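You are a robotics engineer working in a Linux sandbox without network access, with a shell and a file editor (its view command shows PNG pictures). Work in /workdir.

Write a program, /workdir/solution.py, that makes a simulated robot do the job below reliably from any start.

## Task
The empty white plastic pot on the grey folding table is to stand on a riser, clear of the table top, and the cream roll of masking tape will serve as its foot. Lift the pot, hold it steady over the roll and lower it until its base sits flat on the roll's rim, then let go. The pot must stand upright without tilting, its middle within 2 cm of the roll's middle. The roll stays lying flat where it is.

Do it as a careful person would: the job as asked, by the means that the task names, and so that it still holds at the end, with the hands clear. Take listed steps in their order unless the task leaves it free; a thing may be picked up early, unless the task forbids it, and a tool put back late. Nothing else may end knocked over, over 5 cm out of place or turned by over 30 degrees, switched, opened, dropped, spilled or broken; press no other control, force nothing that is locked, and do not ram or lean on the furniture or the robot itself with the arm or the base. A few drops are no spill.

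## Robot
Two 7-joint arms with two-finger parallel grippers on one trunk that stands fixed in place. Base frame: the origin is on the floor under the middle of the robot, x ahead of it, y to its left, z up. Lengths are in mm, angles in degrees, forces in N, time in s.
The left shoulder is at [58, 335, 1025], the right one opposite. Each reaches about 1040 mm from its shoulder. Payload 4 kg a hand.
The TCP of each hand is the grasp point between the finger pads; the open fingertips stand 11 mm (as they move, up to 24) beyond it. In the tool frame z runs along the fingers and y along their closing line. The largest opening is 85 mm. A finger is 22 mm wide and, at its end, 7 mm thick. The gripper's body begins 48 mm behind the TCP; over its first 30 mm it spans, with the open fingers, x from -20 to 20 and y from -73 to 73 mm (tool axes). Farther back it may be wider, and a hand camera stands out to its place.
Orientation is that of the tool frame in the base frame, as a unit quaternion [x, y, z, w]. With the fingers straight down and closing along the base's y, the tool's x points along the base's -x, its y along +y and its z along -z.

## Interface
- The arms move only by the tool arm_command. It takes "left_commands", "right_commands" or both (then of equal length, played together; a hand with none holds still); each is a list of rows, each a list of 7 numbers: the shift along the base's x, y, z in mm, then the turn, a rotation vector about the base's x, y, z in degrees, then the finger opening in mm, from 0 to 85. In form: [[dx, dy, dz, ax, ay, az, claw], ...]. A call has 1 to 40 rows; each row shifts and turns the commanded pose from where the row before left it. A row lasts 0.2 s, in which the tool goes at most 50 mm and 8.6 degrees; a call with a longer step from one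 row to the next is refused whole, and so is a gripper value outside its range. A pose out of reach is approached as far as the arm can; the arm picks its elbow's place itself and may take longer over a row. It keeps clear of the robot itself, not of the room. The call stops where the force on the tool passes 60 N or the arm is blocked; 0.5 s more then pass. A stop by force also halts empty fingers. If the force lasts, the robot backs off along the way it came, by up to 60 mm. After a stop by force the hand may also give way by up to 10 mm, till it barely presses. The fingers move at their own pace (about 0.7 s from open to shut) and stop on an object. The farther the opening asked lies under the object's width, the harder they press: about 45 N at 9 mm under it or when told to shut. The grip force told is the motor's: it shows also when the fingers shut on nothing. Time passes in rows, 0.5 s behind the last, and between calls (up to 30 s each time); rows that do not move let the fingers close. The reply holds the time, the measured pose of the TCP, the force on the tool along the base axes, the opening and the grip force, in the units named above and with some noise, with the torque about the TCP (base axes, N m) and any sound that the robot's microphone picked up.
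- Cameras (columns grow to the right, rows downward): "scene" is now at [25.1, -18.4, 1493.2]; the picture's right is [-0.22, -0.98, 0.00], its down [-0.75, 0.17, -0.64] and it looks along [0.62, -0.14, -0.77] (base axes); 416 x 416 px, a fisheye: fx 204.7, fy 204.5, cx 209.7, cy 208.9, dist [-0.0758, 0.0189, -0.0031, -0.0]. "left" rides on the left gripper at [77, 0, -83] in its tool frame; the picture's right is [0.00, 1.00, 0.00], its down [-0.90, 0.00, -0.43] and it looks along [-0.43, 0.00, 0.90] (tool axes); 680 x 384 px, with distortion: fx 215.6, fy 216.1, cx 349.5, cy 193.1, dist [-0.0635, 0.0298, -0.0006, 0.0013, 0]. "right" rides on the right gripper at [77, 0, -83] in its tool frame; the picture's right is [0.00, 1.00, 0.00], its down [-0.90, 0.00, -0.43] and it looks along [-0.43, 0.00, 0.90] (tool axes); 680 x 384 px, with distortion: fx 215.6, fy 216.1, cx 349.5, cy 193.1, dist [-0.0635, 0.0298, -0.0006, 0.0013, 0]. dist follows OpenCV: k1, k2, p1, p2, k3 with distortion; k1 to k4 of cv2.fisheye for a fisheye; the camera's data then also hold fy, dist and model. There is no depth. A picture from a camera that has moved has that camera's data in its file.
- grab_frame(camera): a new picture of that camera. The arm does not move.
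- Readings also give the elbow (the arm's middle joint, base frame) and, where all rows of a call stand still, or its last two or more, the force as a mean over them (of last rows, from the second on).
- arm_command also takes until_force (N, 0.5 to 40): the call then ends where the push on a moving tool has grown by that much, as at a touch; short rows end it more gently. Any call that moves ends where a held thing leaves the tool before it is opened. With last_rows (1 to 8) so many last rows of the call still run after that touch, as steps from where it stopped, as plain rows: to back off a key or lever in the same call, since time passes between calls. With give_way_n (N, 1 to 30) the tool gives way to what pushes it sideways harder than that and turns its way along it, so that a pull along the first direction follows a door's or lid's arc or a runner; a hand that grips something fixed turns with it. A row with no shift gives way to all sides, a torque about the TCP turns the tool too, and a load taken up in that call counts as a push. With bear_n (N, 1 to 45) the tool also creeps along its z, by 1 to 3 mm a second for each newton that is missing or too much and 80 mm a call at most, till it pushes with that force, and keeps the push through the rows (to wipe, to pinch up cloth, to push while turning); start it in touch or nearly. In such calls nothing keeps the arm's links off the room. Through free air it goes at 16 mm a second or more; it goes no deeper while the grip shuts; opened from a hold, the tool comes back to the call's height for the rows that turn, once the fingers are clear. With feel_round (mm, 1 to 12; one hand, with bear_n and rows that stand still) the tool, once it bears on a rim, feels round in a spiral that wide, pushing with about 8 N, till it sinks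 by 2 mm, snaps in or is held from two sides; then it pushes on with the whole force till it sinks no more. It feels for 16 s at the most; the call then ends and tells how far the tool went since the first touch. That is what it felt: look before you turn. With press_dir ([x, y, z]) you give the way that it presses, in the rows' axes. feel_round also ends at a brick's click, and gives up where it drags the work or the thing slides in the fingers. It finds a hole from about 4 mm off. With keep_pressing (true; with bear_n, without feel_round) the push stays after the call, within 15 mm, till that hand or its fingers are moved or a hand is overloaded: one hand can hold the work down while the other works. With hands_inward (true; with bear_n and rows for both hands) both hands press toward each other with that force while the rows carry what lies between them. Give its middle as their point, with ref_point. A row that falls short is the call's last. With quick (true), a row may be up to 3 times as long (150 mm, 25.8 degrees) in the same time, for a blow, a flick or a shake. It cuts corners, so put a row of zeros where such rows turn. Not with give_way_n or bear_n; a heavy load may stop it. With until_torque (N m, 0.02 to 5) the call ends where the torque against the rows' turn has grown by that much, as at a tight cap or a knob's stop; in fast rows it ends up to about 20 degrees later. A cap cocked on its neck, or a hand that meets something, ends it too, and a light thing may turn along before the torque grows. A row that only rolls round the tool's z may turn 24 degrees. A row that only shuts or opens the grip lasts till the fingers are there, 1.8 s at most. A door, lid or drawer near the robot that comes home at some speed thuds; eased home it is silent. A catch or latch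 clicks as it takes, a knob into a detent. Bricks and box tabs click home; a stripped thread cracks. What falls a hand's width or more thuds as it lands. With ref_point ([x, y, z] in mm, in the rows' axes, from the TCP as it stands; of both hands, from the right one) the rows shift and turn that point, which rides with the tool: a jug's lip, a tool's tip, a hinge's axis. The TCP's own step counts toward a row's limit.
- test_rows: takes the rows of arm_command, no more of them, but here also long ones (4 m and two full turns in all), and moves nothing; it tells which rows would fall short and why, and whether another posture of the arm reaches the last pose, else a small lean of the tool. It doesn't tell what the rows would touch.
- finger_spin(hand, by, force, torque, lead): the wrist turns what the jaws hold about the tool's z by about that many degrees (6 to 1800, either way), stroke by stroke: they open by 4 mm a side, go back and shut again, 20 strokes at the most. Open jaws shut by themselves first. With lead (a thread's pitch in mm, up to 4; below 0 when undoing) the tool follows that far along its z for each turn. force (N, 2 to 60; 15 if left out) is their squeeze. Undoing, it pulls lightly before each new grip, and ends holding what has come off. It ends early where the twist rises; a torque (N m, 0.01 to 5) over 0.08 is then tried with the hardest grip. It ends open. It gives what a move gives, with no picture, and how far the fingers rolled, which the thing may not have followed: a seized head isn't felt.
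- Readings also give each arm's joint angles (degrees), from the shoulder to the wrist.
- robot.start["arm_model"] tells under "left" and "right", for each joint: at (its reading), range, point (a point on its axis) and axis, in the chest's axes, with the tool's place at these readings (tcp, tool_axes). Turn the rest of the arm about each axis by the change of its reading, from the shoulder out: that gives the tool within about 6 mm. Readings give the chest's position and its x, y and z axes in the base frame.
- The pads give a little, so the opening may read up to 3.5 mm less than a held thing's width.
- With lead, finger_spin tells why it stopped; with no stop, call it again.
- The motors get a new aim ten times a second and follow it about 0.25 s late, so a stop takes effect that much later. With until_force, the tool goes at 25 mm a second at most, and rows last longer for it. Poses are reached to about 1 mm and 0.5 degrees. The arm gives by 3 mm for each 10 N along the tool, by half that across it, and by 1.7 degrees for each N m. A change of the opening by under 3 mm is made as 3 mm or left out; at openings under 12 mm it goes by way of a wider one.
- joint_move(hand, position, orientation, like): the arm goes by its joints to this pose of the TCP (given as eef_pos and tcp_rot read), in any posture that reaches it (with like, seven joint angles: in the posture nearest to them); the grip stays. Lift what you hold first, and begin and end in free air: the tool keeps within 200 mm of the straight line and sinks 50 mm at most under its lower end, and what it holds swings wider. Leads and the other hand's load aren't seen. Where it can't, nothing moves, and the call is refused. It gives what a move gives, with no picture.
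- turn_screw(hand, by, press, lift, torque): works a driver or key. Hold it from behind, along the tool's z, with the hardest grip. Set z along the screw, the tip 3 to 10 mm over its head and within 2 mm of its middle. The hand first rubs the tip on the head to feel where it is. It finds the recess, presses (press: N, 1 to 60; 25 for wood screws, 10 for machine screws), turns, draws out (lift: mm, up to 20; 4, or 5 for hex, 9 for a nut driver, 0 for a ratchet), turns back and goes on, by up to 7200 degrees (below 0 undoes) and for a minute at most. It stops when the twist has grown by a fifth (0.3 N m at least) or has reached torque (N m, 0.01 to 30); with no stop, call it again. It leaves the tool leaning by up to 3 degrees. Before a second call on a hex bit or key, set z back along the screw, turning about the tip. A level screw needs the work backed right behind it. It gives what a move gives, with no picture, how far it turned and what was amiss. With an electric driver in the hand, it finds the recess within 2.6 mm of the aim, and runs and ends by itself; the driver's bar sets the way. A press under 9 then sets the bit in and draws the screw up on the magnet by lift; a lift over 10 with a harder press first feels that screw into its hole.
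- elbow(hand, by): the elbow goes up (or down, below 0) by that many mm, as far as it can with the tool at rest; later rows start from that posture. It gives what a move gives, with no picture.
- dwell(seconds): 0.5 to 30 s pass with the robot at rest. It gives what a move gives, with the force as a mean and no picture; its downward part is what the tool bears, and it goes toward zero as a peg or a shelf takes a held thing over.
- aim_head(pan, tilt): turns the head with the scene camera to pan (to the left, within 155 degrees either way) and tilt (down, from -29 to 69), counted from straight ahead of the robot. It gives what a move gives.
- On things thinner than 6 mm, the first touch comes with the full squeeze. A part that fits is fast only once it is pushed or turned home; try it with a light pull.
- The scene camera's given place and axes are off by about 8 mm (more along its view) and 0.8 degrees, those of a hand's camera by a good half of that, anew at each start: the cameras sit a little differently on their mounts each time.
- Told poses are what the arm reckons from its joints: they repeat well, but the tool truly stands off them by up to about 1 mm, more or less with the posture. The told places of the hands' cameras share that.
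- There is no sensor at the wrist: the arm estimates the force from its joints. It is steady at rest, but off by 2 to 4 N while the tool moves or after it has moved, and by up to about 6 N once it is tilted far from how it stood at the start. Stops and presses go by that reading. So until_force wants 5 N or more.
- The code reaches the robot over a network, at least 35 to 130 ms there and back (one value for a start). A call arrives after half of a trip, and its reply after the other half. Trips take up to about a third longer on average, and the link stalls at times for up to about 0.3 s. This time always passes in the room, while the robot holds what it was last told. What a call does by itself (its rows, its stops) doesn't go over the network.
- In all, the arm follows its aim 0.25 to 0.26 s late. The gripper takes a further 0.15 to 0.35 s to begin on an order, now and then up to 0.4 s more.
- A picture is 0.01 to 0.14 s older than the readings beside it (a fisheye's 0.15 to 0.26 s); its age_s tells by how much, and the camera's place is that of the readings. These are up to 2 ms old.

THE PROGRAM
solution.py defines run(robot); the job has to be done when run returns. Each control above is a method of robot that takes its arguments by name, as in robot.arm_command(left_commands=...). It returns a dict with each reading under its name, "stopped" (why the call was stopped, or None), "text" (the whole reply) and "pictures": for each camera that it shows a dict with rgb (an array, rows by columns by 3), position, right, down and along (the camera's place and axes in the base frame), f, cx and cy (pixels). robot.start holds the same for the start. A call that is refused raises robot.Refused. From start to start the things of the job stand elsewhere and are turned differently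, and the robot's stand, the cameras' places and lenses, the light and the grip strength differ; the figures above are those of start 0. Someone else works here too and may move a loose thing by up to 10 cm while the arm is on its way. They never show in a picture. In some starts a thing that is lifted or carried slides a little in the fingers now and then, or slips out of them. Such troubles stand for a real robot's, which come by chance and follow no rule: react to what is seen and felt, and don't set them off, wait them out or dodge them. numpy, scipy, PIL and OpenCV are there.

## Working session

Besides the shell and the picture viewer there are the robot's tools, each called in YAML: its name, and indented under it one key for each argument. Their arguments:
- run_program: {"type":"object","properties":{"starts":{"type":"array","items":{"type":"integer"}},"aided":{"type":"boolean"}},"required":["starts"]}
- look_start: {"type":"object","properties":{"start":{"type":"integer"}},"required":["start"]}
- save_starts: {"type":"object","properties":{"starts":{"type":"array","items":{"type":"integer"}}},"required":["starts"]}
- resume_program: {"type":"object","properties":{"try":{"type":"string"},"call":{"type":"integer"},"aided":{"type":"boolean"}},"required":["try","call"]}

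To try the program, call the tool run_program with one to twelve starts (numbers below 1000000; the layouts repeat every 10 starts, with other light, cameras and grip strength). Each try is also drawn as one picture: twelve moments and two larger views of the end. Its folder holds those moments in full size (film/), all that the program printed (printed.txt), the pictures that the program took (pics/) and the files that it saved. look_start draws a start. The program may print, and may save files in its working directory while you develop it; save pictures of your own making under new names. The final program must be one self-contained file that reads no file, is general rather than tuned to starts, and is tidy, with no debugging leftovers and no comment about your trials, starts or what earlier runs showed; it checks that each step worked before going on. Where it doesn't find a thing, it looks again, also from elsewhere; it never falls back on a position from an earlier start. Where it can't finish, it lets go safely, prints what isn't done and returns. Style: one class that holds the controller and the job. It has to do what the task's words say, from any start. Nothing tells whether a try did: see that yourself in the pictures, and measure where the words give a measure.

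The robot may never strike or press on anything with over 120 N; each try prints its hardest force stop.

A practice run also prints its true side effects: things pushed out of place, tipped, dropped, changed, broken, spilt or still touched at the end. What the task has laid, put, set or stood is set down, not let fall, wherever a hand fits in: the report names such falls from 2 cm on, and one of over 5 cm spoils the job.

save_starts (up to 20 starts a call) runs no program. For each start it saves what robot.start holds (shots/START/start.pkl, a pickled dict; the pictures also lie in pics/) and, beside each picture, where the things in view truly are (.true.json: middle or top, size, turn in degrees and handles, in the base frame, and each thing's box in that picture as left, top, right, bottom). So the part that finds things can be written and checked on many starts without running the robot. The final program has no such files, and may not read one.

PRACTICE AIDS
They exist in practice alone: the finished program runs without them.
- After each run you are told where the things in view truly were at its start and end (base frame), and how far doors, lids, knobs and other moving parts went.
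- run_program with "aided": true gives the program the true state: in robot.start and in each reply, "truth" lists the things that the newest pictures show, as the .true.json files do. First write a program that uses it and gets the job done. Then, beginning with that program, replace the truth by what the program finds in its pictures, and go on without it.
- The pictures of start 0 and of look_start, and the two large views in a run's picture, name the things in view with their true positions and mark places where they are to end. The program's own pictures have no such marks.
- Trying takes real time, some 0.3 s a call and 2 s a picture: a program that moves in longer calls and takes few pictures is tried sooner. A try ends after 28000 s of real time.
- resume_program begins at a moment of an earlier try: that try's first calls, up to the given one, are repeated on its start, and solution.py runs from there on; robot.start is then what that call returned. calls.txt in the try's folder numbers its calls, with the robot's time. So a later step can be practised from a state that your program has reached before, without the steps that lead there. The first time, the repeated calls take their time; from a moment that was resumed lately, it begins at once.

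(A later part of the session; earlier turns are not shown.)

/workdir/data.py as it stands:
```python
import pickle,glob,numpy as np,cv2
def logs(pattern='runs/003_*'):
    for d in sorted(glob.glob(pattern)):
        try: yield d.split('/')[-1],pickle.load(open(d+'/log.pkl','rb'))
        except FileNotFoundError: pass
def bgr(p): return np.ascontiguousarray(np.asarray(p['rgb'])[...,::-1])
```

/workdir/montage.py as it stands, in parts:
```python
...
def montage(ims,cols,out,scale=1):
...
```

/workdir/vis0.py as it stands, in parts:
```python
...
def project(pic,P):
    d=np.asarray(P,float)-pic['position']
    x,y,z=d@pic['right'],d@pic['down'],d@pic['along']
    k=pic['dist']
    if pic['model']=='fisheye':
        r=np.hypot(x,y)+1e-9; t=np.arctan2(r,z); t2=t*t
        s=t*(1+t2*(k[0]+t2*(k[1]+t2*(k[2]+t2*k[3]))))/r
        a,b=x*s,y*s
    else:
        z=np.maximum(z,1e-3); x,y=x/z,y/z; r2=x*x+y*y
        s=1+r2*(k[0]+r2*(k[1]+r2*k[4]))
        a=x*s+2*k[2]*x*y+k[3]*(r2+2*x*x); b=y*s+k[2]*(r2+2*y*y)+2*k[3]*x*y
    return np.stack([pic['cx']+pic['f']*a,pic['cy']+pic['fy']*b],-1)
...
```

View /workdir/view/a.png

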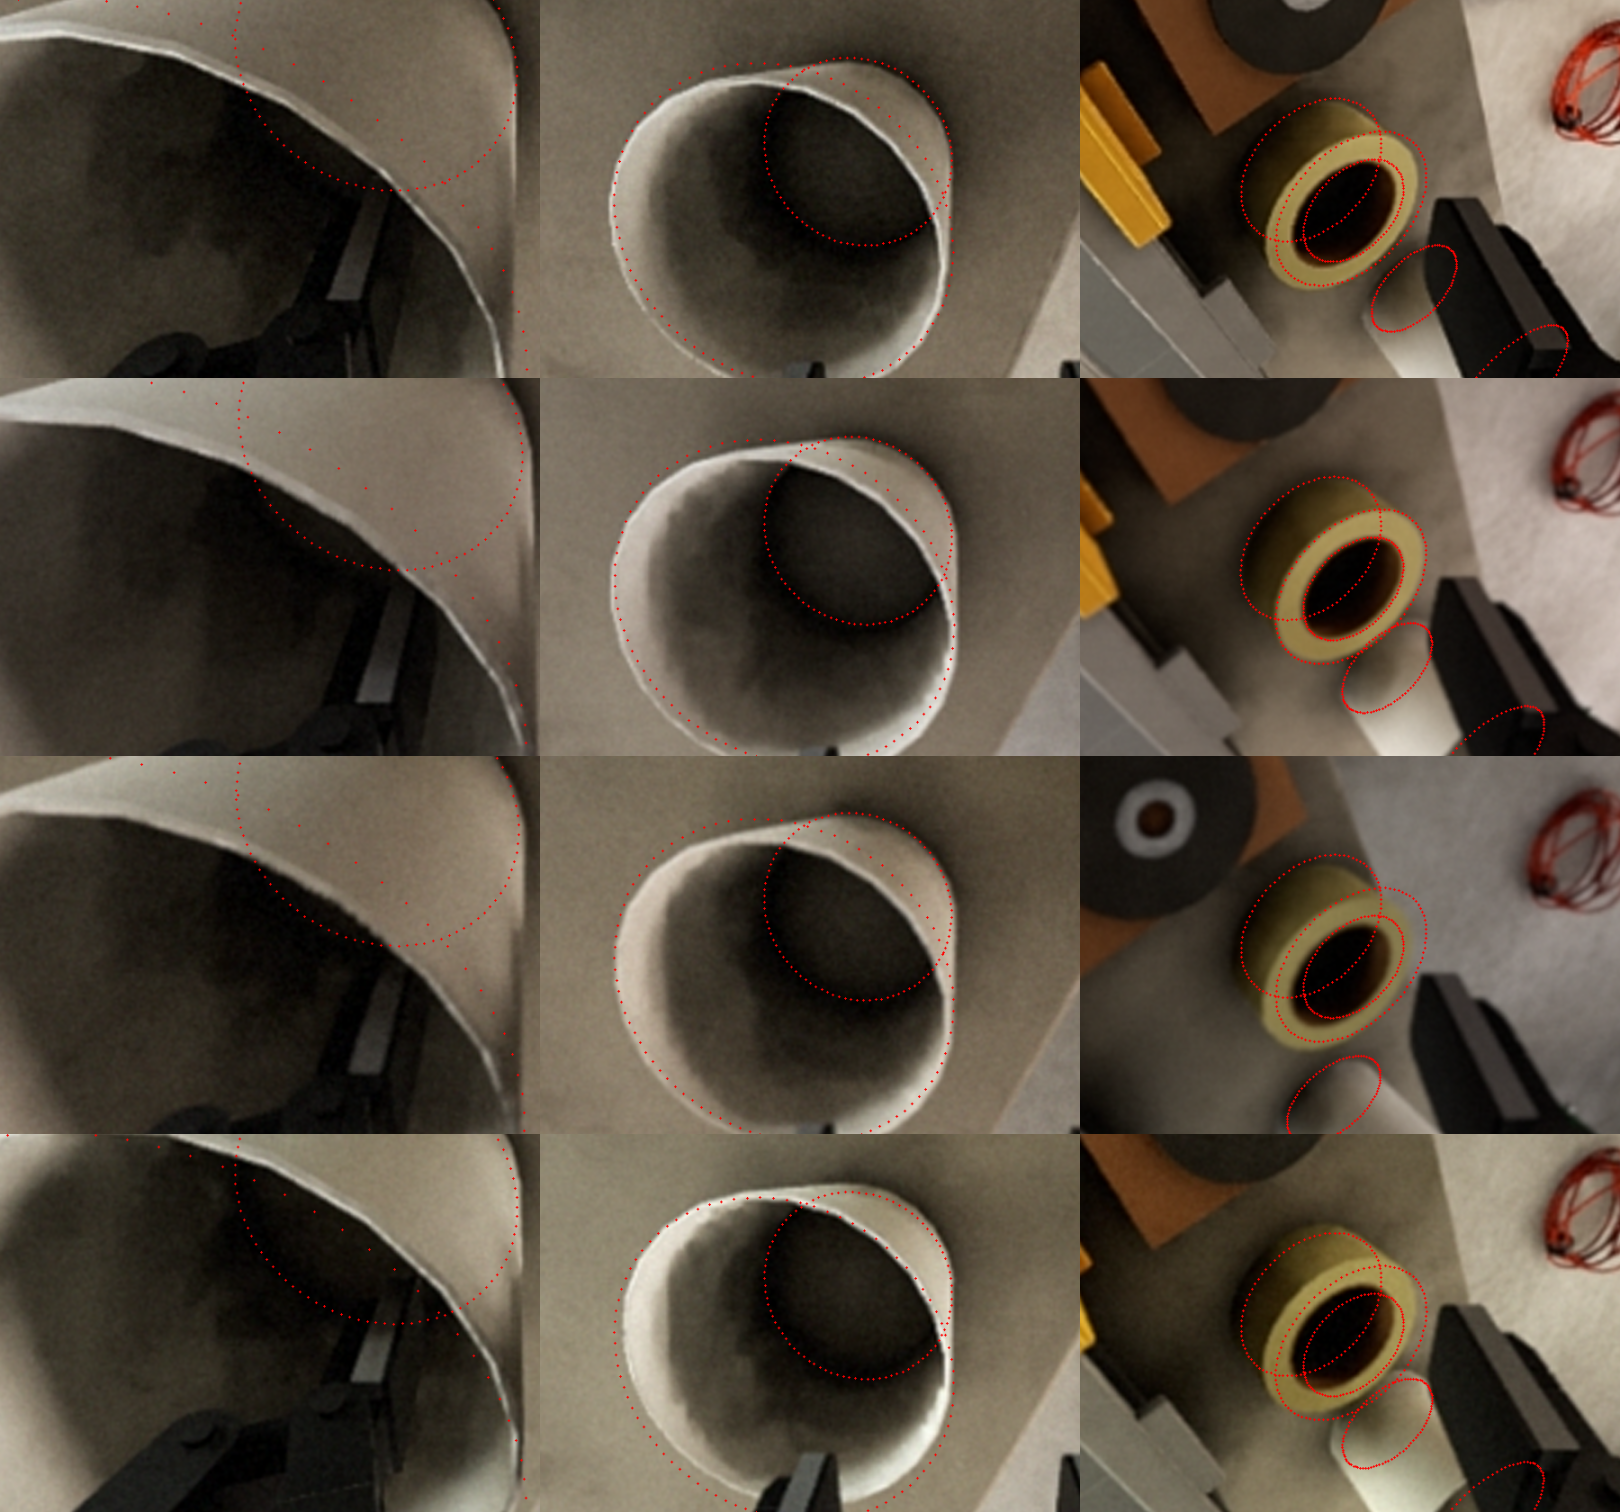

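```bash
cd /workdir; cat > vis.py <<'E'
import cv2
import numpy as np
from scipy.spatial.transform import Rotation

UP = np.array([0.0, 0.0, 1.0])

# Both things are hollow bodies of revolution (mm): height, outer radius at the
# foot and at the top, and the radius of the mouth.
POT = dict(name="pot", height=110.0, foot=49.0, top=57.7, mouth=56.0)
ROLL = dict(name="roll", height=48.0, foot=57.0, top=57.0, mouth=39.5)


def unit(v):
    return v / (np.linalg.norm(v, axis=-1, keepdims=True) + 1e-12)


def dot(a, b):
    return (a * b).sum(-1)


def project(view, points):
    """Pixels of points in the base frame; points behind the lens land far outside."""
    d = points - view["position"]
    x, y, z = d @ view["right"], d @ view["down"], d @ view["along"]
    k = view["dist"]
    if view["model"] == "fisheye":
        r = np.hypot(x, y) + 1e-9
        t = np.arctan2(r, z)
        q = t * t
        s = t * (1 + q * (k[0] + q * (k[1] + q * (k[2] + q * k[3])))) / r
        a, b, ahead = x * s, y * s, z > 0
    else:
        ahead = z > 0.4 * np.hypot(x, y)
        x, y = (np.where(ahead, c, 0) / np.maximum(z, 1e-6) for c in (x, y))
        q = x * x + y * y
        s = 1 + q * (k[0] + q * (k[1] + q * k[4]))
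        a = x * s + 2 * k[2] * x * y + k[3] * (q + 2 * x * x)
        b = y * s + 2 * k[3] * x * y + k[2] * (q + 2 * y * y)
    pixels = np.stack([view["cx"] + view["f"] * a, view["cy"] + view["fy"] * b], -1)
    return np.where(ahead[..., None], pixels, -1e3)


def sample(image, pixels):
    """Image values at an (m, n, 2) array of pixels."""
    return cv2.remap(image, pixels.astype(np.float32), None, cv2.INTER_LINEAR,
                     borderMode=cv2.BORDER_REPLICATE)


def make_view(picture):
    """A picture with one map for each thing, in which that thing is bright."""
    rgb = cv2.GaussianBlur(np.asarray(picture["rgb"], np.float32), (0, 0), 0.8)
    grey = rgb.mean(2)
    lit = rgb[(grey > 30) & (grey < 235)]
    level = np.median(lit.mean(1))
    rgb = rgb / np.median(lit / lit.mean(1, keepdims=True), 0) / level
    grey = rgb.mean(2)
    yellow = np.minimum(rgb[..., 0], rgb[..., 1]) - rgb[..., 2]
    maps = dict(pot=np.log(grey + 0.25), roll=3 * yellow / (grey + 0.5) + 0.3 * np.log(grey + 0.25))
    return dict(picture, grey=grey, yellow=yellow / (grey + 0.15),
                **{name: m.astype(np.float32) for name, m in maps.items()})


def outline(shape, feet, axes, eye, n):
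    """Edges of a thing at each of several poses, as seen from the eye.

    Returns points, tangents, directions from the bright side to the dark one,
    and which points the thing does not hide itself.
    """
    feet, axes = feet[:, None], axes[:, None]
    rise = dot(eye - feet, axes)
    level = eye - feet - rise[..., None] * axes
    front = unit(level)
    side = np.cross(axes, front)
    slope = (shape["top"] - shape["foot"]) / shape["height"]
    horizon = np.arccos(np.clip((shape["foot"] + slope * rise) / (dot(level, front) + 1e-9), -1, 1))

    def radial(angle):
        return np.cos(angle)[..., None] * front + np.sin(angle)[..., None] * side

    angle = ((np.arange(n) + 0.5) / n * 2 - 1)[None] * np.pi
    out = radial(angle)
    around = np.cross(axes, out)
    facing = np.abs(angle) < horizon
    from_above = np.broadcast_to(rise > shape["height"], facing.shape)
    top = feet + shape["height"] * axes
    parts = [(feet + shape["foot"] * out, around, out - axes, facing | (rise < 0))]
    if shape is POT:
        inner = (facing & from_above)[..., None]
        parts.append((top + np.where(inner, shape["mouth"], shape["top"]) * out, around,
                      axes + np.where(inner, -out, out), facing | from_above))
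    else:
        parts.append((top + shape["top"] * out, around, out, from_above))
        parts.append((top + shape["mouth"] * out, around, -out, from_above))
    steps = max(1, round(n * shape["height"] / 550))
    heights = ((np.arange(steps) + 0.5) / steps * shape["height"])[None, :, None]
    for sign in (-1, 1):
        out = radial(sign * horizon)
        line = feet + heights * axes + (shape["foot"] + slope * heights) * out
        parts.append((line, np.broadcast_to(axes + slope * out, line.shape),
                      np.broadcast_to(out, line.shape), np.broadcast_to(horizon > 0.3, line.shape[:2])))
    return [np.concatenate(part, 1) for part in zip(*parts)]


def drawn_outline(view, shape, feet, axes, n, cover=None):
    """The outline in a picture: points, their pixels, normals toward the dark side, and which show."""
    points, tangents, outward, shows = outline(shape, feet, axes, view["position"], n)
    pixels = project(view, points)
    normals = unit(project(view, points + tangents) - pixels)[..., ::-1] * [1, -1]
    normals *= np.sign(dot(normals, project(view, points + outward) - pixels))[..., None]
    size = view["grey"].shape[::-1]
    shows = shows & ((pixels > 2) & (pixels < np.subtract(size, 3))).all(-1)
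    if cover is not None:
        shows &= sample(cover, pixels) < 0.5
    return points, pixels, normals, shows


def scan(view, shape, feet, axes, step, cover=None):
    """How well the picture's edges run along the outline, for each of many poses a step apart."""
    blur = np.clip(0.45 * step * view["f"] / np.median(np.linalg.norm(feet - view["position"], axis=1)), 0.5, 4)
    smooth = cv2.GaussianBlur(view[shape["name"]], (0, 0), blur)
    slope = np.dstack(np.gradient(smooth)[::-1]) * np.hypot(blur, 1.2)
    axes = np.broadcast_to(axes, feet.shape)
    scores = []
    for i in range(0, len(feet), 4000):
        _, pixels, normals, shows = drawn_outline(view, shape, feet[i:i + 4000], axes[i:i + 4000], 24, cover)
        g = sample(slope, pixels)
        fall = -dot(g, normals)
        match = np.maximum(fall, 0) ** 2 - 0.5 * (dot(g, g) - fall ** 2)
        match /= dot(g, g) + EPS ** 2
        scores.append((match * shows).sum(1) / np.maximum(shows.sum(1), 24 if cover is None else 12))
    return np.concatenate(scores)

EPS = 0.04

def fit(view, shape, foot, axis, give, reach=8.0, cover=None):
    """Pull a pose onto the picture's edges.

    give: how far it is expected to be off, sideways (mm), in height (mm) and in tilt (degrees).
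    Returns the foot, the axis and the share of the outline that lies on an edge.
    """
    image = view[shape["name"]]
    start, turned = foot, np.zeros(3)
    prior = 1 / np.array([give[0], give[0], give[1], *[np.radians(give[2])] * 3])
    scale = view["f"] / np.linalg.norm(foot + shape["height"] * axis - view["position"])
    for span in np.geomspace(max(reach * scale, 2.5), 2.0, 8):
        points, pixels, normals, shows = (
            a[0] for a in drawn_outline(view, shape, foot[None], axis[None], 72, cover))
        if shows.sum() < 15:
            return foot, axis, 0.0
        points, pixels, normals = points[shows], pixels[shows], normals[shows]
        offsets = np.arange(-span - 1, span + 1.01, 0.25)
        lines = pixels[:, None] + offsets[:, None] * normals[:, None]
        along = normals[:, None, ::-1] * [1, -1]
        profile = sum(sample(image, lines + s * along) for s in (-1.5, 0, 1.5)) / 3
        fall = profile[:, :-8] - profile[:, 8:]
        offsets = offsets[4:-4]
        best = np.argmax(fall * np.exp(-0.5 * (offsets / span) ** 2), 1)
        strength, miss = fall[np.arange(len(best)), best], offsets[best]
        weight = np.clip(strength / 0.1, 0, 1) / (1 + (miss / (0.5 * span)) ** 2)
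        moves = [np.broadcast_to(e, points.shape) for e in np.eye(3)]
        moves += [np.cross(e, points - foot) for e in np.eye(3)]
        jacobian = np.stack([dot(project(view, points + 1e-3 * m) - pixels, normals) * 1e3 for m in moves], 1)
        change = np.linalg.solve((jacobian.T * weight) @ jacobian + np.diag(prior ** 2),
                                 (jacobian.T * weight) @ miss - prior ** 2 * np.r_[foot - start, turned])
        foot, turned = foot + change[:3], turned + change[3:]
        axis = Rotation.from_rotvec(change[3:]).apply(axis)
    hidden = sample(view["grey"], lines).max(1) < 0.3
    on_edge = (strength > 0.04) & (np.abs(miss) < 1.3)
    return foot, axis, on_edge.sum() / max((on_edge | ~hidden).sum(), 0.6 * len(miss))
E
cat > t1.py <<'E'
from data import *; from vis import *
import time,sys,collections
res=collections.defaultdict(list)
for n,L in logs():
    line=n[-2:]
    for e in L:
        if e['cam']!='left' or e['tag'] not in ('hover','near','astride','lift','over','down','end'): continue
        v=make_view(e['pic']); t=e['truth']['mixing pot']; foot=np.array(t['centre'])-[0,0,55]
        held=e['tag'] in('lift','over','down')
        f,a,s=fit(v,POT,foot,UP,(20,20,5 if held else .01),reach=12)
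        err=f+a*55-t['centre']
        line+=f" |{e['tag'][:4]} {err[0]:.0f},{err[1]:.0f},{err[2]:.0f} {s:.2f}"+(f" t{np.degrees(np.arccos(a[2])):.1f}/{t['tilt']}" if held else '')
    print(line)
E
python3 t1.py
```

```text
21 |hove 3,2,3 0.98 |near 3,1,3 0.93 |astr 3,1,2 0.88 |lift 2,2,2 0.92 t0.5/1 |over 2,1,1 0.86 t0.9/1 |down 2,1,1 0.84 t0.8/1 |end 3,2,2 0.97
22 |hove -1,2,7 0.99 |near -1,2,6 0.97 |astr -1,3,6 0.86 |lift -1,2,5 0.92 t1.4/1 |over -1,2,6 0.82 t1.6/1 |down -1,3,5 0.85 t1.4/1 |end -1,2,7 0.93
23 |hove -2,3,0 0.97 |near 4,-0,5 0.10 |hove -1,3,0 0.94 |hove -2,3,0 0.94 |near -1,3,-1 0.91 |astr -0,3,-1 0.75 |lift -2,3,-1 0.86 t0.7/2 |over -3,3,-1 0.87 t0.5/1 |down -2,3,-2 0.81 t0.3/1 |end -1,3,0 0.97
24 |hove -2,-2,-1 0.93 |near -3,-2,-2 0.84 |astr -1,-1,-3 0.51 |lift -2,-2,-2 0.94 t0.6/1 |over -3,-2,-2 0.88 t1.3/2 |down -3,-2,-2 0.75 t1.1/1 |end -3,-3,-2 0.88
25 |hove 2,-0,-2 0.95 |near 3,-0,-2 0.89 |astr 4,-1,-3 0.71 |lift 4,-0,-3 0.94 t0.5/1 |over 3,-0,-3 0.88 t0.8/1 |down 3,-1,-3 0.83 t0.8/1 |end 2,0,-2 0.97
26 |hove 4,-2,1 0.98 |near 12,-2,1 0.93 |hove 3,-2,2 0.99 |hove 3,-2,2 0.98 |near 3,-2,1 0.97 |astr 3,-2,0 0.82 |lift 3,-3,1 0.93 t0.7/1 |over 2,-2,1 0.90 t0.6/1 |down 3,-3,0 0.86 t0.6/1 |end 3,-2,1 0.97
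27 |hove 1,3,3 0.84 |near 1,4,2 0.86 |astr 2,4,1 0.80 |lift 1,4,2 0.98 t1.0/1 |over 1,4,2 0.92 t1.4/1 |down 0,4,1 0.87 t1.2/1 |end 1,3,3 0.84
28 |hove 3,1,2 0.97 |near -3,-19,0 0.96 |hove 3,2,0 0.97 |hove 2,1,0 0.96 |near 2,2,-0 0.97 |astr 2,2,0 0.71 |lift 2,1,0 0.73 t1.4/1 |over 1,1,0 0.71 t1.7/1 |down 1,1,0 0.61 t1.2/1 |end 2,1,-0 0.97
29 |hove 0,-2,-1 0.98 |near 0,-3,-1 0.93 |hove 1,-3,-1 0.98 |hove 1,-3,-1 0.98 |near 1,-2,-1 0.99 |astr 0,-2,-2 0.88 |lift 0,-3,-2 0.94 t0.8/1 |over 0,-2,-2 0.90 t0.8/1 |down -0,-2,-2 0.84 t0.8/1 |end 0,-2,-1 0.95
30 |hove 3,-3,9 0.97 |near 3,-2,8 0.94 |hove 3,-3,8 0.97 |near 3,-2,9 0.96 |astr 3,-2,8 0.81 |lift 3,-3,8 0.93 t0.9/1 |over 3,-6,4 0.51 t3.8/1 |down 3,-3,7 0.80 t0.8/1 |end 3,-3,9 0.92
31 |hove -4,-2,4 0.98 |near -4,-2,3 0.98 |astr -4,-2,3 0.83 |lift -5,-2,3 0.92 t0.8/1 |over -4,-3,3 0.83 t1.0/1 |down -5,-2,3 0.82 t1.0/1 |end -5,-2,4 0.97
32 |hove 1,-2,-6 0.98 |near 1,-1,-6 0.99 |astr 1,-1,-7 0.90 |lift -0,-1,-8 0.95 t1.5/1 |over 0,-1,-6 0.81 t1.4/1 |down -1,-2,-4 0.68 t1.7/1 |end 1,-2,-6 0.96
```

```bash
cd /workdir; cat > t2.py <<'E'
from data import *; from vis import *
import vis,time,sys,json
def starts():
    for s in range(20):
        d=pickle.load(open(f'shots/{s}/start.pkl','rb'))
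        t={}
        for c in ('scene','left','right'):
            for o in json.load(open(f'shots/{s}/pics/000_{c}.true.json'))['things']: t[o['name']]=o
        yield s,{c:d[c] for c in ('scene','left','right')},t
def grid(xs,ys,zs): return np.stack(np.meshgrid(xs,ys,zs,indexing='ij'),-1).reshape(-1,3).astype(float)
if __name__=='__main__':
  for s,pics,t in starts():
    line=f'{s:2d}'
    t0=time.time()
    views={c:make_view(p) for c,p in pics.items()}
    for shape,name in ((ROLL,'masking tape roll'),(POT,'mixing pot')):
        true=np.array(t[name]['centre'])-[0,0,shape['height']/2]
        for c,v in views.items():
            if shape is ROLL:
                G=grid(np.arange(250,1050,8),np.arange(-650,650,8),np.arange(560,920,15))
                ok=np.ones(len(G),bool)
                cnt=np.zeros(len(G))
                idx=np.arange(len(G))
                for a in range(4):
                    px=project(v,G[idx]+[48*np.cos(a*np.pi/2),48*np.sin(a*np.pi/2),48]).round().astype(int)
                    h,w=v['grey'].shape
                    y=v['yellow'][px[:,1].clip(0,h-1),px[:,0].clip(0,w-1)]
                    idx=idx[(y>0.15)&(px[:,0]>=0)&(px[:,1]>=0)&(px[:,0]<w)&(px[:,1]<h)]
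                G=G[idx]
            else: G=grid(np.arange(250,1050,8),np.arange(-650,650,8),[735])
            if len(G)==0: line+=' | none'; continue
            sc=scan(v,shape,G,UP,8)
            ray=unit(true-v['position']); d=G-true; near=np.linalg.norm(d-np.outer(d@ray,ray),axis=1)<35
            def best(m):
                if not m.any(): return '   -   '
                i=np.flatnonzero(m)[sc[m].argmax()]
                f,a,q=fit(v,shape,G[i],UP,(20,20 if shape is ROLL else 5,.01),reach=8)
                return f'{sc[i]:.2f}/{q:.2f}'+(f'({np.linalg.norm((f-true)[:2]):2.0f},{(f-true)[2]:3.0f})' if m is near else '')
            line+=f' |{c[0]} {best(near)} {best(~near)}'
    print(line,f'{time.time()-t0:.1f}')
E
python3 t2.py
```

```text
Traceback (most recent call last):
  File "/workdir/t2.py", line 12, in <module>
    for s,pics,t in starts():
                    ~~~~~~^^
  File "/workdir/t2.py", line 9, in starts
    yield s,{c:d[c] for c in ('scene','left','right')},t
               ~^^^
KeyError: 'scene'
```

```bash
cd /workdir; sed -i "s/{c:d\[c\] for c/{c:d['pictures'][c] for c/" t2.py; python3 t2.py
```

```text
 0 |s 0.86/0.66(13,  3) 0.48/0.61 |l 0.81/0.64( 6, -6) 0.41/0.50 |r 0.90/0.76( 3, -4) 0.50/0.62 |s 0.47/0.64(13,  5) 0.43/0.72 |l 0.46/0.82(12,  4) 0.43/0.64 |r 0.29/0.83(21,-14) 0.34/0.51 1.2
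 1 |s 0.85/0.65(30, 33) 0.43/0.62 |l 0.83/0.79( 3, 14) 0.42/0.51 |r 0.92/0.82( 4, -5) 0.41/0.54 |s 0.48/0.77(12,  8) 0.48/0.90 |l 0.46/0.87( 4, 15) 0.34/0.39 |r 0.45/0.78(22,-14) 0.42/0.63 1.1
 2 |s 0.85/0.91(18, 18) 0.58/0.88 |l 0.78/0.55( 3,  4) 0.39/0.47 |r 0.90/0.75( 2, -8) 0.53/0.58 |s 0.54/0.87(19, 12) 0.46/0.64 |l 0.61/0.93( 6,  8) 0.37/0.64 |r 0.41/0.71( 6, -1) 0.32/0.44 1.1
 3 |s 0.85/0.75( 9, 22) 0.45/0.56 |l 0.77/0.77( 7,  7) 0.37/0.47 |r 0.87/0.63( 7,  4) 0.51/0.58 |s 0.60/0.86( 9,  9) 0.47/0.58 |l 0.59/0.94( 4,  8) 0.40/0.45 |r 0.36/0.59( 7,  9) 0.37/0.46 1.1
 4 |s 0.86/0.71(12,  9) 0.46/0.59 |l 0.77/0.69( 3,  1) 0.26/0.38 |r 0.93/0.82( 6,-13) 0.44/0.57 |s 0.44/0.66( 6,  4) 0.43/0.59 |l 0.54/0.93( 4,  3) 0.50/0.71 |r 0.47/0.78( 7, -8) 0.30/0.31 1.1
 5 |s 0.84/0.73(11, 21) 0.45/0.63 |l 0.78/0.59(10, -1) 0.41/0.48 |r 0.89/0.87( 7, -3) 0.52/0.53 |s 0.54/0.83( 7, 12) 0.46/0.78 |l 0.45/0.79(13,  3) 0.45/0.55 |r 0.55/0.78( 6, -1) 0.34/0.46 1.1
 6 |s 0.83/0.65(20, 21) 0.63/0.85 |l 0.76/0.53( 3,  6) 0.38/0.47 |r 0.68/0.65( 6, -5) 0.48/0.52 |s 0.51/0.76(22,  7) 0.49/0.68 |l 0.51/0.79( 3,  4) 0.32/0.41 |r 0.38/0.80(15, -4) 0.33/0.46 1.1
 7 |s 0.86/0.74(14, 11) 0.57/0.88 |l 0.77/0.61( 3,  6) 0.38/0.47 |r 0.93/0.77(11,  3) 0.54/0.57 |s 0.43/0.77(24,  5) 0.36/0.64 |l 0.53/0.89( 5,  9) 0.46/0.53 |r 0.22/0.60(34,-15) 0.40/0.47 1.1
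 8 |s 0.82/0.74( 9, 13) 0.47/0.85 |l 0.55/0.56( 9,-19) 0.41/0.50 |r 0.76/0.70( 7, -9) 0.47/0.56 |s 0.44/0.73(20,  5) 0.41/0.64 |l 0.65/0.89( 8,  9) 0.35/0.61 |r 0.29/0.74( 8, -3) 0.37/0.53 1.2
 9 |s 0.80/0.72( 3, 25) 0.53/0.76 |l 0.76/0.75( 8, 10) 0.25/0.40 |r 0.86/0.77(11,-12) 0.49/0.54 |s 0.57/0.86(20,  9) 0.44/0.72 |l 0.39/0.91( 6,  5) 0.39/0.54 |r 0.23/0.50( 7, -1) 0.29/0.44 1.1
10 |s 0.83/0.69(12,  3) 0.48/0.62 |l 0.80/0.55( 5,  9) 0.36/0.43 |r 0.91/0.88( 4,-17) 0.55/0.58 |s 0.61/0.91(10,  6) 0.42/0.67 |l 0.61/0.93( 4, 12) 0.46/0.54 |r 0.65/0.83( 2, -8) 0.29/0.36 1.1
11 |s 0.88/0.89(11,  8) 0.47/0.75 |l 0.81/0.71( 5, -1) 0.41/0.48 |r 0.90/0.75( 8,-13) 0.53/0.59 |s 0.50/0.71(13,  5) 0.43/0.68 |l 0.55/0.90( 1,  3) 0.34/0.57 |r 0.35/0.85(13,-12) 0.35/0.54 1.1
12 |s 0.87/0.91(12, -5) 0.47/0.57 |l 0.82/0.68( 4,  1) 0.45/0.49 |r 0.93/0.94( 5, -6) 0.50/0.60 |s 0.50/0.77( 7,  2) 0.45/0.69 |l 0.61/0.94( 1,  4) 0.30/0.42 |r 0.49/0.79( 9, -6) 0.33/0.49 1.1
13 |s 0.84/0.70(15, 24) 0.47/0.57 |l 0.79/0.73( 4,  4) 0.38/0.47 |r 0.88/0.81( 2,  3) 0.51/0.57 |s 0.64/0.86( 7, 11) 0.46/0.61 |l 0.56/0.85( 8,  8) 0.51/0.68 |r 0.42/0.56( 9, -0) 0.42/0.54 1.1
14 |s 0.85/0.91(11, 10) 0.45/0.57 |l 0.76/0.72( 1, 11) 0.25/0.40 |r 0.89/0.69( 7, -5) 0.50/0.58 |s 0.55/0.88( 8,  7) 0.50/0.69 |l 0.56/0.90( 2,  8) 0.50/0.74 |r 0.37/0.80(14,-10) 0.33/0.41 1.1
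15 |s 0.85/0.73( 4, 16) 0.47/0.61 |l 0.79/0.54( 4, -1) 0.41/0.54 |r 0.90/0.82( 3,-13) 0.45/0.58 |s 0.51/0.87( 3, 11) 0.33/0.72 |l 0.50/0.93( 5,  1) 0.43/0.63 |r 0.38/0.80( 5,-11) 0.31/0.46 1.1
16 |s 0.85/0.89(26, 17) 0.46/0.59 |l 0.81/0.75( 9, -5) 0.42/0.56 |r 0.69/0.70( 1, -5) 0.40/0.58 |s 0.53/0.81(20, 10) 0.46/0.72 |l 0.55/0.89( 6, -6) 0.38/0.39 |r 0.38/0.77( 6,  2) 0.35/0.58 1.1
17 |s 0.84/0.82( 8, 38) 0.71/0.88 |l 0.73/0.68( 3, -7) 0.39/0.54 |r 0.90/0.79( 4, -6) 0.44/0.64 |s 0.54/0.77(29, 13) 0.45/0.77 |l 0.37/0.87( 6, -6) 0.47/0.68 |r 0.39/0.72( 9,  2) 0.34/0.45 1.1
18 |s 0.80/0.63( 8,-16) 0.45/0.61 |l 0.76/0.62(14,  4) 0.39/0.48 |r 0.84/0.82( 9, -3) 0.41/0.49 |s 0.72/0.89(19,  2) 0.37/0.68 |l 0.49/0.78(22, 11) 0.38/0.49 |r 0.50/0.83( 5,  4) 0.31/0.36 1.1
19 |s 0.81/0.55( 9,  5) 0.47/0.65 |l 0.84/0.57( 1,  2) 0.44/0.49 |r 0.86/0.76( 8,-14) 0.41/0.50 |s 0.36/0.60(13,  7) 0.38/0.66 |l 0.58/0.95( 1,  1) 0.34/0.53 |r 0.41/0.76(13, -1) 0.30/0.51 1.3
```

```bash
cd /workdir; cat > t3.py <<'E'
from t2 import *; from montage import *
def draw(v,shape,f,a,S=4,cover=None,half=75,bg=None):
    im=bgr(v) if bg is None else cv2.cvtColor(np.clip(v[bg]*120+60,0,255).astype(np.uint8),cv2.COLOR_GRAY2BGR)
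    im=cv2.resize(im,None,fx=S,fy=S,interpolation=cv2.INTER_CUBIC)
    _,px,nr,sh=(x[0] for x in drawn_outline(v,shape,f[None],a[None],48,cover))
    for u in px[sh]: cv2.circle(im,tuple(np.round((u+.5)*S-.5).astype(int).tolist()),1,(0,0,255),-1)
    u=(project(v,f+a*shape['height']/2)*S).astype(int); h=half*S
    im=cv2.copyMakeBorder(im,h,h,h,h,0)
    u=np.clip(u,0,[im.shape[1]-2*h,im.shape[0]-2*h])
    return im[u[1]:u[1]+2*h,u[0]:u[0]+2*h]
if __name__=='__main__':
  ims=[]
  for s,pics,t in starts():
    if s in (2,8,10,15):
      for c in ('left','right'):
        v=make_view(pics[c]); true=np.array(t['masking tape roll']['centre'])-[0,0,24]
        f,a,q=fit(v,ROLL,true,UP,(20,20,.01)); print(s,c,(f-true).round(),round(q,2))
        ims+=[draw(v,ROLL,f,a,3,half=55),draw(v,ROLL,f,a,3,half=55,bg='roll')]
  montage(ims,4,'view/a.png')
E
python3 t3.py
```

```text
2 left [-3.  2.  5.] 0.6
2 right [ 1. -2. -8.] 0.73
8 left [-10.   1.  10.] 0.53
8 right [ 4.  4. -7.] 0.71
10 left [ 3. -5.  5.] 0.67
10 right [  3.   2. -17.] 0.88
15 left [-3.  3. -1.] 0.51
15 right [ -0.   4. -13.] 0.86
```

View /workdir/view/a.png

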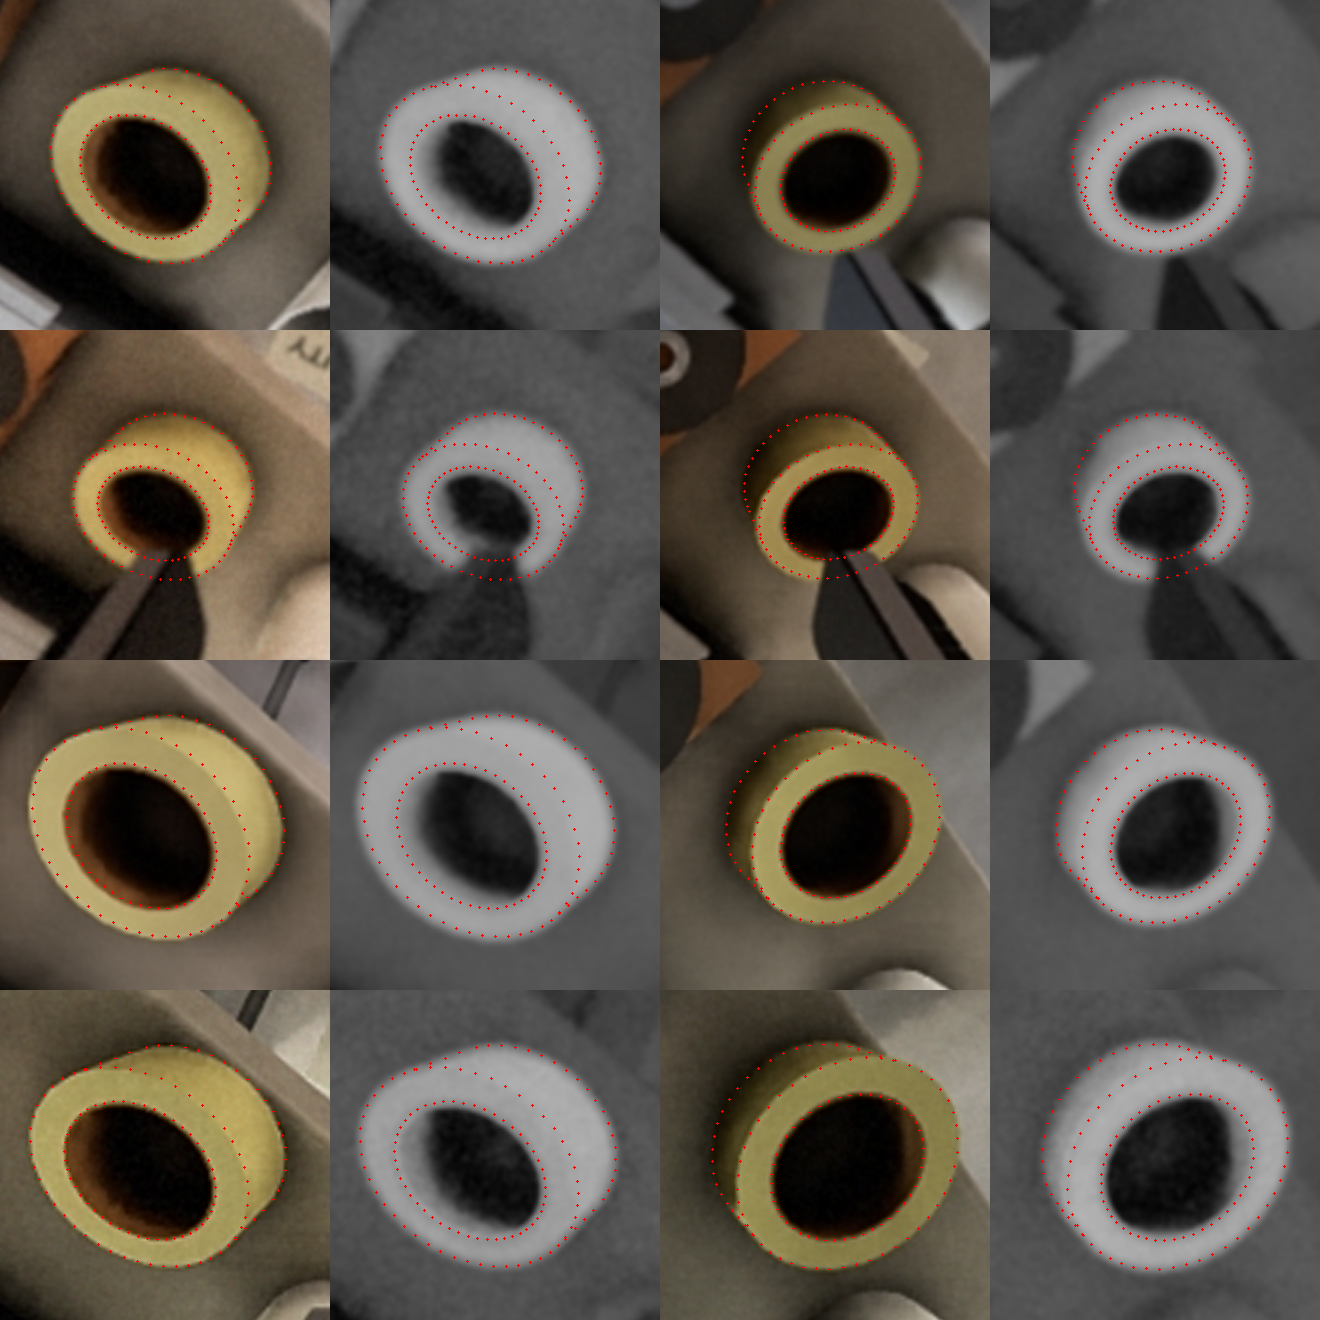

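```bash
cd /workdir; python3 - <<'E'
s=open('vis.py').read()
s=s.replace('''    yellow = np.minimum(rgb[..., 0], rgb[..., 1]) - rgb[..., 2]
    maps = dict(pot=np.log(grey + 0.25), roll=3 * yellow / (grey + 0.5) + 0.3 * np.log(grey + 0.25))
''','''    red, green, blue = rgb.transpose(2, 0, 1)
    yellow = np.maximum(np.minimum(red, green) - blue - np.abs(red - green), -0.03)
    maps = dict(pot=1.6 * np.log(grey + 0.8), roll=3 * yellow / (grey + 1) + 0.3 * np.minimum(grey, 0.8))
''')
s=s.replace("parts.append((top + shape[\"top\"] * out, around, out, from_above))","parts.append((top + shape[\"top\"] * out, around, out, ~facing))")
s=s.replace("mouth=39.5","mouth=40.0")
open('vis.py','w').write(s)
E
cat > t4.py <<'E'
from t2 import *
import collections
def allsets():
    for s,p,t in starts(): yield str(s),p,t
    for n,L in logs():
        yield n[-2:],{e['cam']:e['pic'] for e in L if e['tag']=='start'},L[0]['truth']
if __name__=='__main__':
  R=collections.defaultdict(list)
  for s,pics,t in allsets():
    for c,p in pics.items():
        v=make_view(p)
        for shape,name in ((ROLL,'masking tape roll'),(POT,'mixing pot')):
            true=np.array(t[name]['centre'])-[0,0,shape['height']/2]
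            G=true+grid(np.arange(-32,33,4),np.arange(-32,33,4),[0]); sc=scan(v,shape,G,UP,8)
            f,a,q=fit(v,shape,G[sc.argmax()],UP,(20,20,.01),reach=8)
            R[shape['name'],c].append([*(f-true),q,sc.max()])
  np.set_printoptions(precision=2,suppress=True,linewidth=200)
  for k,r in R.items(): r=np.array(r); print(k,'mean',r.mean(0),'sd',r.std(0),'min',r[:,3:].min(0))
E
python3 t4.py
```

```text
('roll', 'scene') mean [ 8.32  3.18 -2.81  0.99  0.93] sd [10.53  9.78  8.49  0.02  0.01] min [0.9  0.88]
('pot', 'scene') mean [-15.84   1.63  26.59   0.82   0.55] sd [12.31  9.73  9.8   0.07  0.07] min [0.64 0.38]
('roll', 'left') mean [ 0.53 -2.75 -1.25  0.99  0.94] sd [4.72 2.76 6.14 0.03 0.05] min [0.87 0.74]
('pot', 'left') mean [-3.78  0.23  4.68  0.89  0.58] sd [6.91 2.76 6.18 0.06 0.1 ] min [0.72 0.39]
('roll', 'right') mean [ 4.8   3.13 -9.26  0.99  0.88] sd [4.63 3.93 5.47 0.03 0.06] min [0.9  0.71]
('pot', 'right') mean [ 3.98  3.63 -4.65  0.78  0.45] sd [8.8  9.31 9.09 0.1  0.12] min [0.5  0.24]
```

```bash
cd /workdir; cat > t5.py <<'E'
from t4 import *
from scipy import ndimage
xs,ys=np.arange(250,1050,8),np.arange(-650,650,8)
def region(v,feet):
    eye=v['position']; fr=unit((eye-feet)*[1,1,0])[:,None]; sd=np.cross(UP,fr)
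    a=np.array([-.7,0,.7])[None,:,None]
    out=np.cos(a)*fr+np.sin(a)*sd
    wall=np.concatenate([feet[:,None]+h*UP+(49+h*.08)*out for h in (45,85)],1)
    hole=feet[:,None]+110*UP+38*out
    g=v['grey'].astype(np.float32)
    w=np.median(sample(g,project(v,wall)),1); h=np.median(sample(g,project(v,hole)),1)
    return w,h
for s,pics,t in allsets():
    true=np.array(t['mixing pot']['centre'])-[0,0,55]
    G=grid(xs,ys,[730]); maps={}; line=s
    for c,p in pics.items():
        v=make_view(p); m=scan(v,POT,G,UP,8).reshape(len(xs),len(ys))
        near=(np.linalg.norm((G-true)[:,:2],axis=1)<40).reshape(m.shape)
        w,h=region(v,G); i=np.where(near,m,-1).argmax()
        k=np.clip((w/(h+.05)-1.1)/.6,0,1)*np.clip((w-.6)/.3,0,1)
        m2=m*(0.5+0.5*k.reshape(m.shape))
        maps[c]=[ndimage.maximum_filter(x,5 if c=='scene' else 3) for x in (m,m2)]
        line+=f' |{c[0]} w{w[i]:.1f} h{h[i]:.1f} {m2[near].max():.2f} {m2[~near].max():.2f}'
    far=(np.linalg.norm((G-true)[:,:2],axis=1)>70).reshape(m.shape)
    for j in (0,1):
        T=sum(x[j] for x in maps.values()); line+=f' || {T[near].max():.2f} {T[far].max():.2f} {G[np.where(far,T,-1).argmax()][:2]}'
    print(line)
E
python3 t5.py | head -24
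```

```text
0 |s w1.0 h0.3 0.47 0.31 |l w1.2 h0.2 0.45 0.41 |r w0.4 h0.2 0.15 0.30 || 1.23 1.18 [514. -18.] || 1.07 0.89 [514. -18.]
1 |s w1.1 h0.3 0.47 0.39 |l w1.3 h0.3 0.49 0.27 |r w0.9 h0.3 0.47 0.33 || 1.44 1.04 [ 578. -170.] || 1.44 0.99 [ 578. -170.]
2 |s w1.4 h0.3 0.55 0.45 |l w1.8 h0.2 0.62 0.41 |r w1.1 h0.3 0.45 0.30 || 1.63 1.13 [538. -26.] || 1.63 1.13 [538. -26.]
3 |s w1.5 h0.4 0.62 0.48 |l w1.7 h0.3 0.62 0.31 |r w0.8 h0.4 0.34 0.33 || 1.58 1.10 [570. -42.] || 1.58 1.10 [570. -42.]
4 |s w0.9 h0.3 0.44 0.41 |l w1.4 h0.2 0.58 0.32 |r w1.0 h0.3 0.53 0.30 || 1.55 1.05 [530. -90.] || 1.55 1.02 [530. -82.]
5 |s w1.3 h0.2 0.55 0.31 |l w0.8 h0.2 0.37 0.37 |r w0.7 h0.1 0.38 0.34 || 1.46 0.85 [530.   6.] || 1.22 0.75 [546.   6.]
6 |s w1.2 h0.4 0.50 0.47 |l w1.4 h0.4 0.50 0.32 |r w0.9 h0.3 0.38 0.33 || 1.41 0.96 [594. -98.] || 1.38 0.95 [594. -90.]
7 |s w1.1 h0.4 0.41 0.35 |l w1.4 h0.1 0.55 0.40 |r w0.6 h0.3 0.18 0.35 || 1.10 1.15 [522. -26.] || 1.03 1.10 [522. -26.]
8 |s w1.1 h0.3 0.45 0.37 |l w1.3 h0.2 0.64 0.30 |r w0.1 h0.4 0.15 0.30 || 1.38 0.87 [586. -10.] || 1.23 0.77 [ 802. -354.]
9 |s w1.4 h0.3 0.57 0.54 |l w1.2 h0.4 0.43 0.31 |r w0.7 h0.3 0.14 0.29 || 1.11 0.99 [ 610. -106.] || 1.02 0.86 [ 618. -106.]
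10 |s w1.3 h0.4 0.62 0.38 |l w1.8 h0.2 0.62 0.44 |r w1.3 h0.3 0.70 0.27 || 1.88 1.08 [522. -34.] || 1.88 1.08 [522. -34.]
11 |s w0.9 h0.3 0.49 0.44 |l w1.2 h0.2 0.51 0.29 |r w0.7 h0.3 0.30 0.33 || 1.42 0.98 [ 578. -170.] || 1.30 0.94 [ 578. -162.]
12 |s w0.9 h0.3 0.50 0.38 |l w1.5 h0.2 0.62 0.23 |r w0.7 h0.1 0.39 0.30 || 1.66 0.91 [546. -34.] || 1.51 0.82 [546. -18.]
13 |s w1.4 h0.4 0.62 0.47 |l w1.8 h0.3 0.57 0.28 |r w0.8 h0.4 0.31 0.30 || 1.56 0.99 [570. -50.] || 1.50 0.99 [570. -50.]
14 |s w1.2 h0.2 0.56 0.49 |l w1.5 h0.4 0.58 0.33 |r w0.9 h0.3 0.41 0.36 || 1.54 1.12 [530. -90.] || 1.54 1.12 [530. -90.]
15 |s w1.1 h0.3 0.52 0.30 |l w0.8 h0.2 0.48 0.39 |r w0.9 h0.2 0.41 0.21 || 1.45 0.92 [538.   6.] || 1.41 0.88 [538.   6.]
16 |s w1.2 h0.3 0.55 0.50 |l w1.6 h0.3 0.57 0.34 |r w0.9 h0.3 0.39 0.23 || 1.52 1.08 [586. -98.] || 1.50 1.04 [586. -98.]
17 |s w1.2 h0.2 0.52 0.52 |l w0.2 h0.1 0.33 0.34 |r w1.1 h0.3 0.39 0.29 || 0.93 1.13 [530. -26.] || 0.79 0.82 [522. -18.]
18 |s w1.7 h0.4 0.73 0.37 |l w1.4 h0.3 0.48 0.38 |r w1.2 h0.3 0.50 0.24 || 1.70 0.93 [586. -10.] || 1.70 0.90 [578. -10.]
19 |s w1.0 h0.3 0.38 0.38 |l w1.0 h0.1 0.61 0.29 |r w0.7 h0.2 0.23 0.28 || 1.35 0.88 [ 610. -106.] || 1.21 0.88 [ 610. -106.]
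21 |s w1.1 h0.4 0.53 0.31 |r w0.9 h0.4 0.46 0.39 |l w1.4 h0.2 0.47 0.25 || 1.47 0.84 [ 578. -170.] || 1.45 0.74 [ 578. -170.]
22 |s w1.1 h0.2 0.53 0.41 |r w0.9 h0.3 0.39 0.40 |l w1.5 h0.3 0.62 0.30 || 1.54 1.07 [546. -26.] || 1.54 1.01 [546. -26.]
23 |s w1.0 h0.3 0.47 0.37 |r w0.5 h0.3 0.19 0.24 |l w1.2 h0.1 0.55 0.28 || 1.39 0.82 [578. -50.] || 1.21 0.75 [578. -42.]
24 |s w1.1 h0.4 0.53 0.48 |r w1.1 h0.3 0.44 0.31 |l w1.4 h0.2 0.54 0.35 || 1.46 1.06 [530. -82.] || 1.46 1.02 [522. -82.]
```

```bash
cd /workdir; cp solution.py collect.py; cat > solution.py <<'E'
def run(robot):
    def show(r): print({k:v for k,v in r.items() if k not in('pictures','truth') and not k.startswith(('right_','chest','head'))} if 'left_eef_pos' not in r else [r['left_width'],r['left_grip_force'],r['stopped']])
    show(robot.test_rows(left_commands=[[100,0,0,0,0,60,85],[0,0,-100,0,0,0,85]]))
    show(robot.test_rows(left_commands=[[100,0,0,0,0,60,85],[500,0,0,0,0,0,85],[-500,0,0,0,0,0,85]]))
    show(robot.test_rows(left_commands=[[100,0,0,0,0,-120,85]]))
    show(robot.test_rows(left_commands=[[0,-420,0,0,0,0,85]]))
    show(robot.arm_command(left_commands=[[0,0,0,0,0,0,0]]))
    print(robot.Refused.__mro__)
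E
```

```text
(no output)
```

run_program:
  starts: [0]
  aided: true

```text
start 0: the program ran to its end; ended at 2 s after 5 calls; force stops 0; side effects: none; picture: runs/004_start0/film.png
truly, at the start (base frame, mm): mixing pot middle [693.0, 71.0, 790.0], turned 135.0 degrees; masking tape roll middle [526.0, -23.0, 759.0], turned 83.0 degrees; abrasive disc middle [449.0, -173.0, 766.0], turned 135.0 degrees; organizer latch middle [545.0, -262.0, 794.0], turned to -0.0 degrees (shut 0.0, open 70.0); abrasive disc carton middle [431.0, -198.0, 750.0], turned -135.0 degrees; wire nut middle [583.0, -357.0, 751.0], turned -177.0 degrees; corner bracket middle [640.0, -301.0, 759.0], turned 149.0 degrees
truly, at the end (base frame, mm): mixing pot middle [693.0, 71.0, 790.0], turned 135.0 degrees; masking tape roll middle [526.0, -23.0, 759.0], turned 83.0 degrees; abrasive disc middle [449.0, -173.0, 766.0], turned 135.0 degrees; organizer latch middle [545.0, -262.0, 794.0], turned to -0.0 degrees (shut 0.0, open 70.0); abrasive disc carton middle [431.0, -198.0, 750.0], turned -135.0 degrees; wire nut middle [583.0, -357.0, 751.0], turned -177.0 degrees; corner bracket middle [640.0, -301.0, 759.0], turned 149.0 degrees
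truly, parts that move: organizer latch turns from 0 (shut) to 70 (open) degrees: -0 at the start, -0 to -0 on the way, -0 at the end
{'stopped': None, 'text': 'every row is in reach', 'every row is in reach': ''}
{'stopped': None, 'text': 'left hand would fall short: row 2, 3 (row 2: joint 6 at its end (1 is at the shoulder); short by 324.0 mm and 0.0 degrees; another posture of the arm reaches the last pose)', 'left hand would fall short': 'row 2, 3 (row 2: joint 6 at its end (1 is at the shoulder); short by 324.0 mm and 0.0 degrees; another posture of the arm reaches the last pose)'}
{'stopped': None, 'text': 'left hand would fall short: row 1 (row 1: joint 6, 7 at its end (1 is at the shoulder); short by 45.0 mm and 52.0 degrees; another posture of the arm reaches the last pose)', 'left hand would fall short': 'row 1 (row 1: joint 6, 7 at its end (1 is at the shoulder); short by 45.0 mm and 52.0 degrees; another posture of the arm reaches the last pose)'}
{'stopped': None, 'text': 'left hand would fall short: row 1 (row 1: the arm would meet the other arm; short by 98.0 mm and 0.0 degrees; no clear posture reaches the last pose from here; it does with the tool turned by [-30.0, 0.0, 0.0] degrees about the base axes)', 'left hand would fall short': 'row 1 (row 1: the arm would meet the other arm; short by 98.0 mm and 0.0 degrees; no clear posture reaches the last pose from here; it does with the tool turned by [-30.0, 0.0, 0.0] degrees about the base axes)'}
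[0.0, 37.0, None]
(<class '__main__.Refused'>, <class 'Exception'>, <class 'BaseException'>, <class 'object'>)
```

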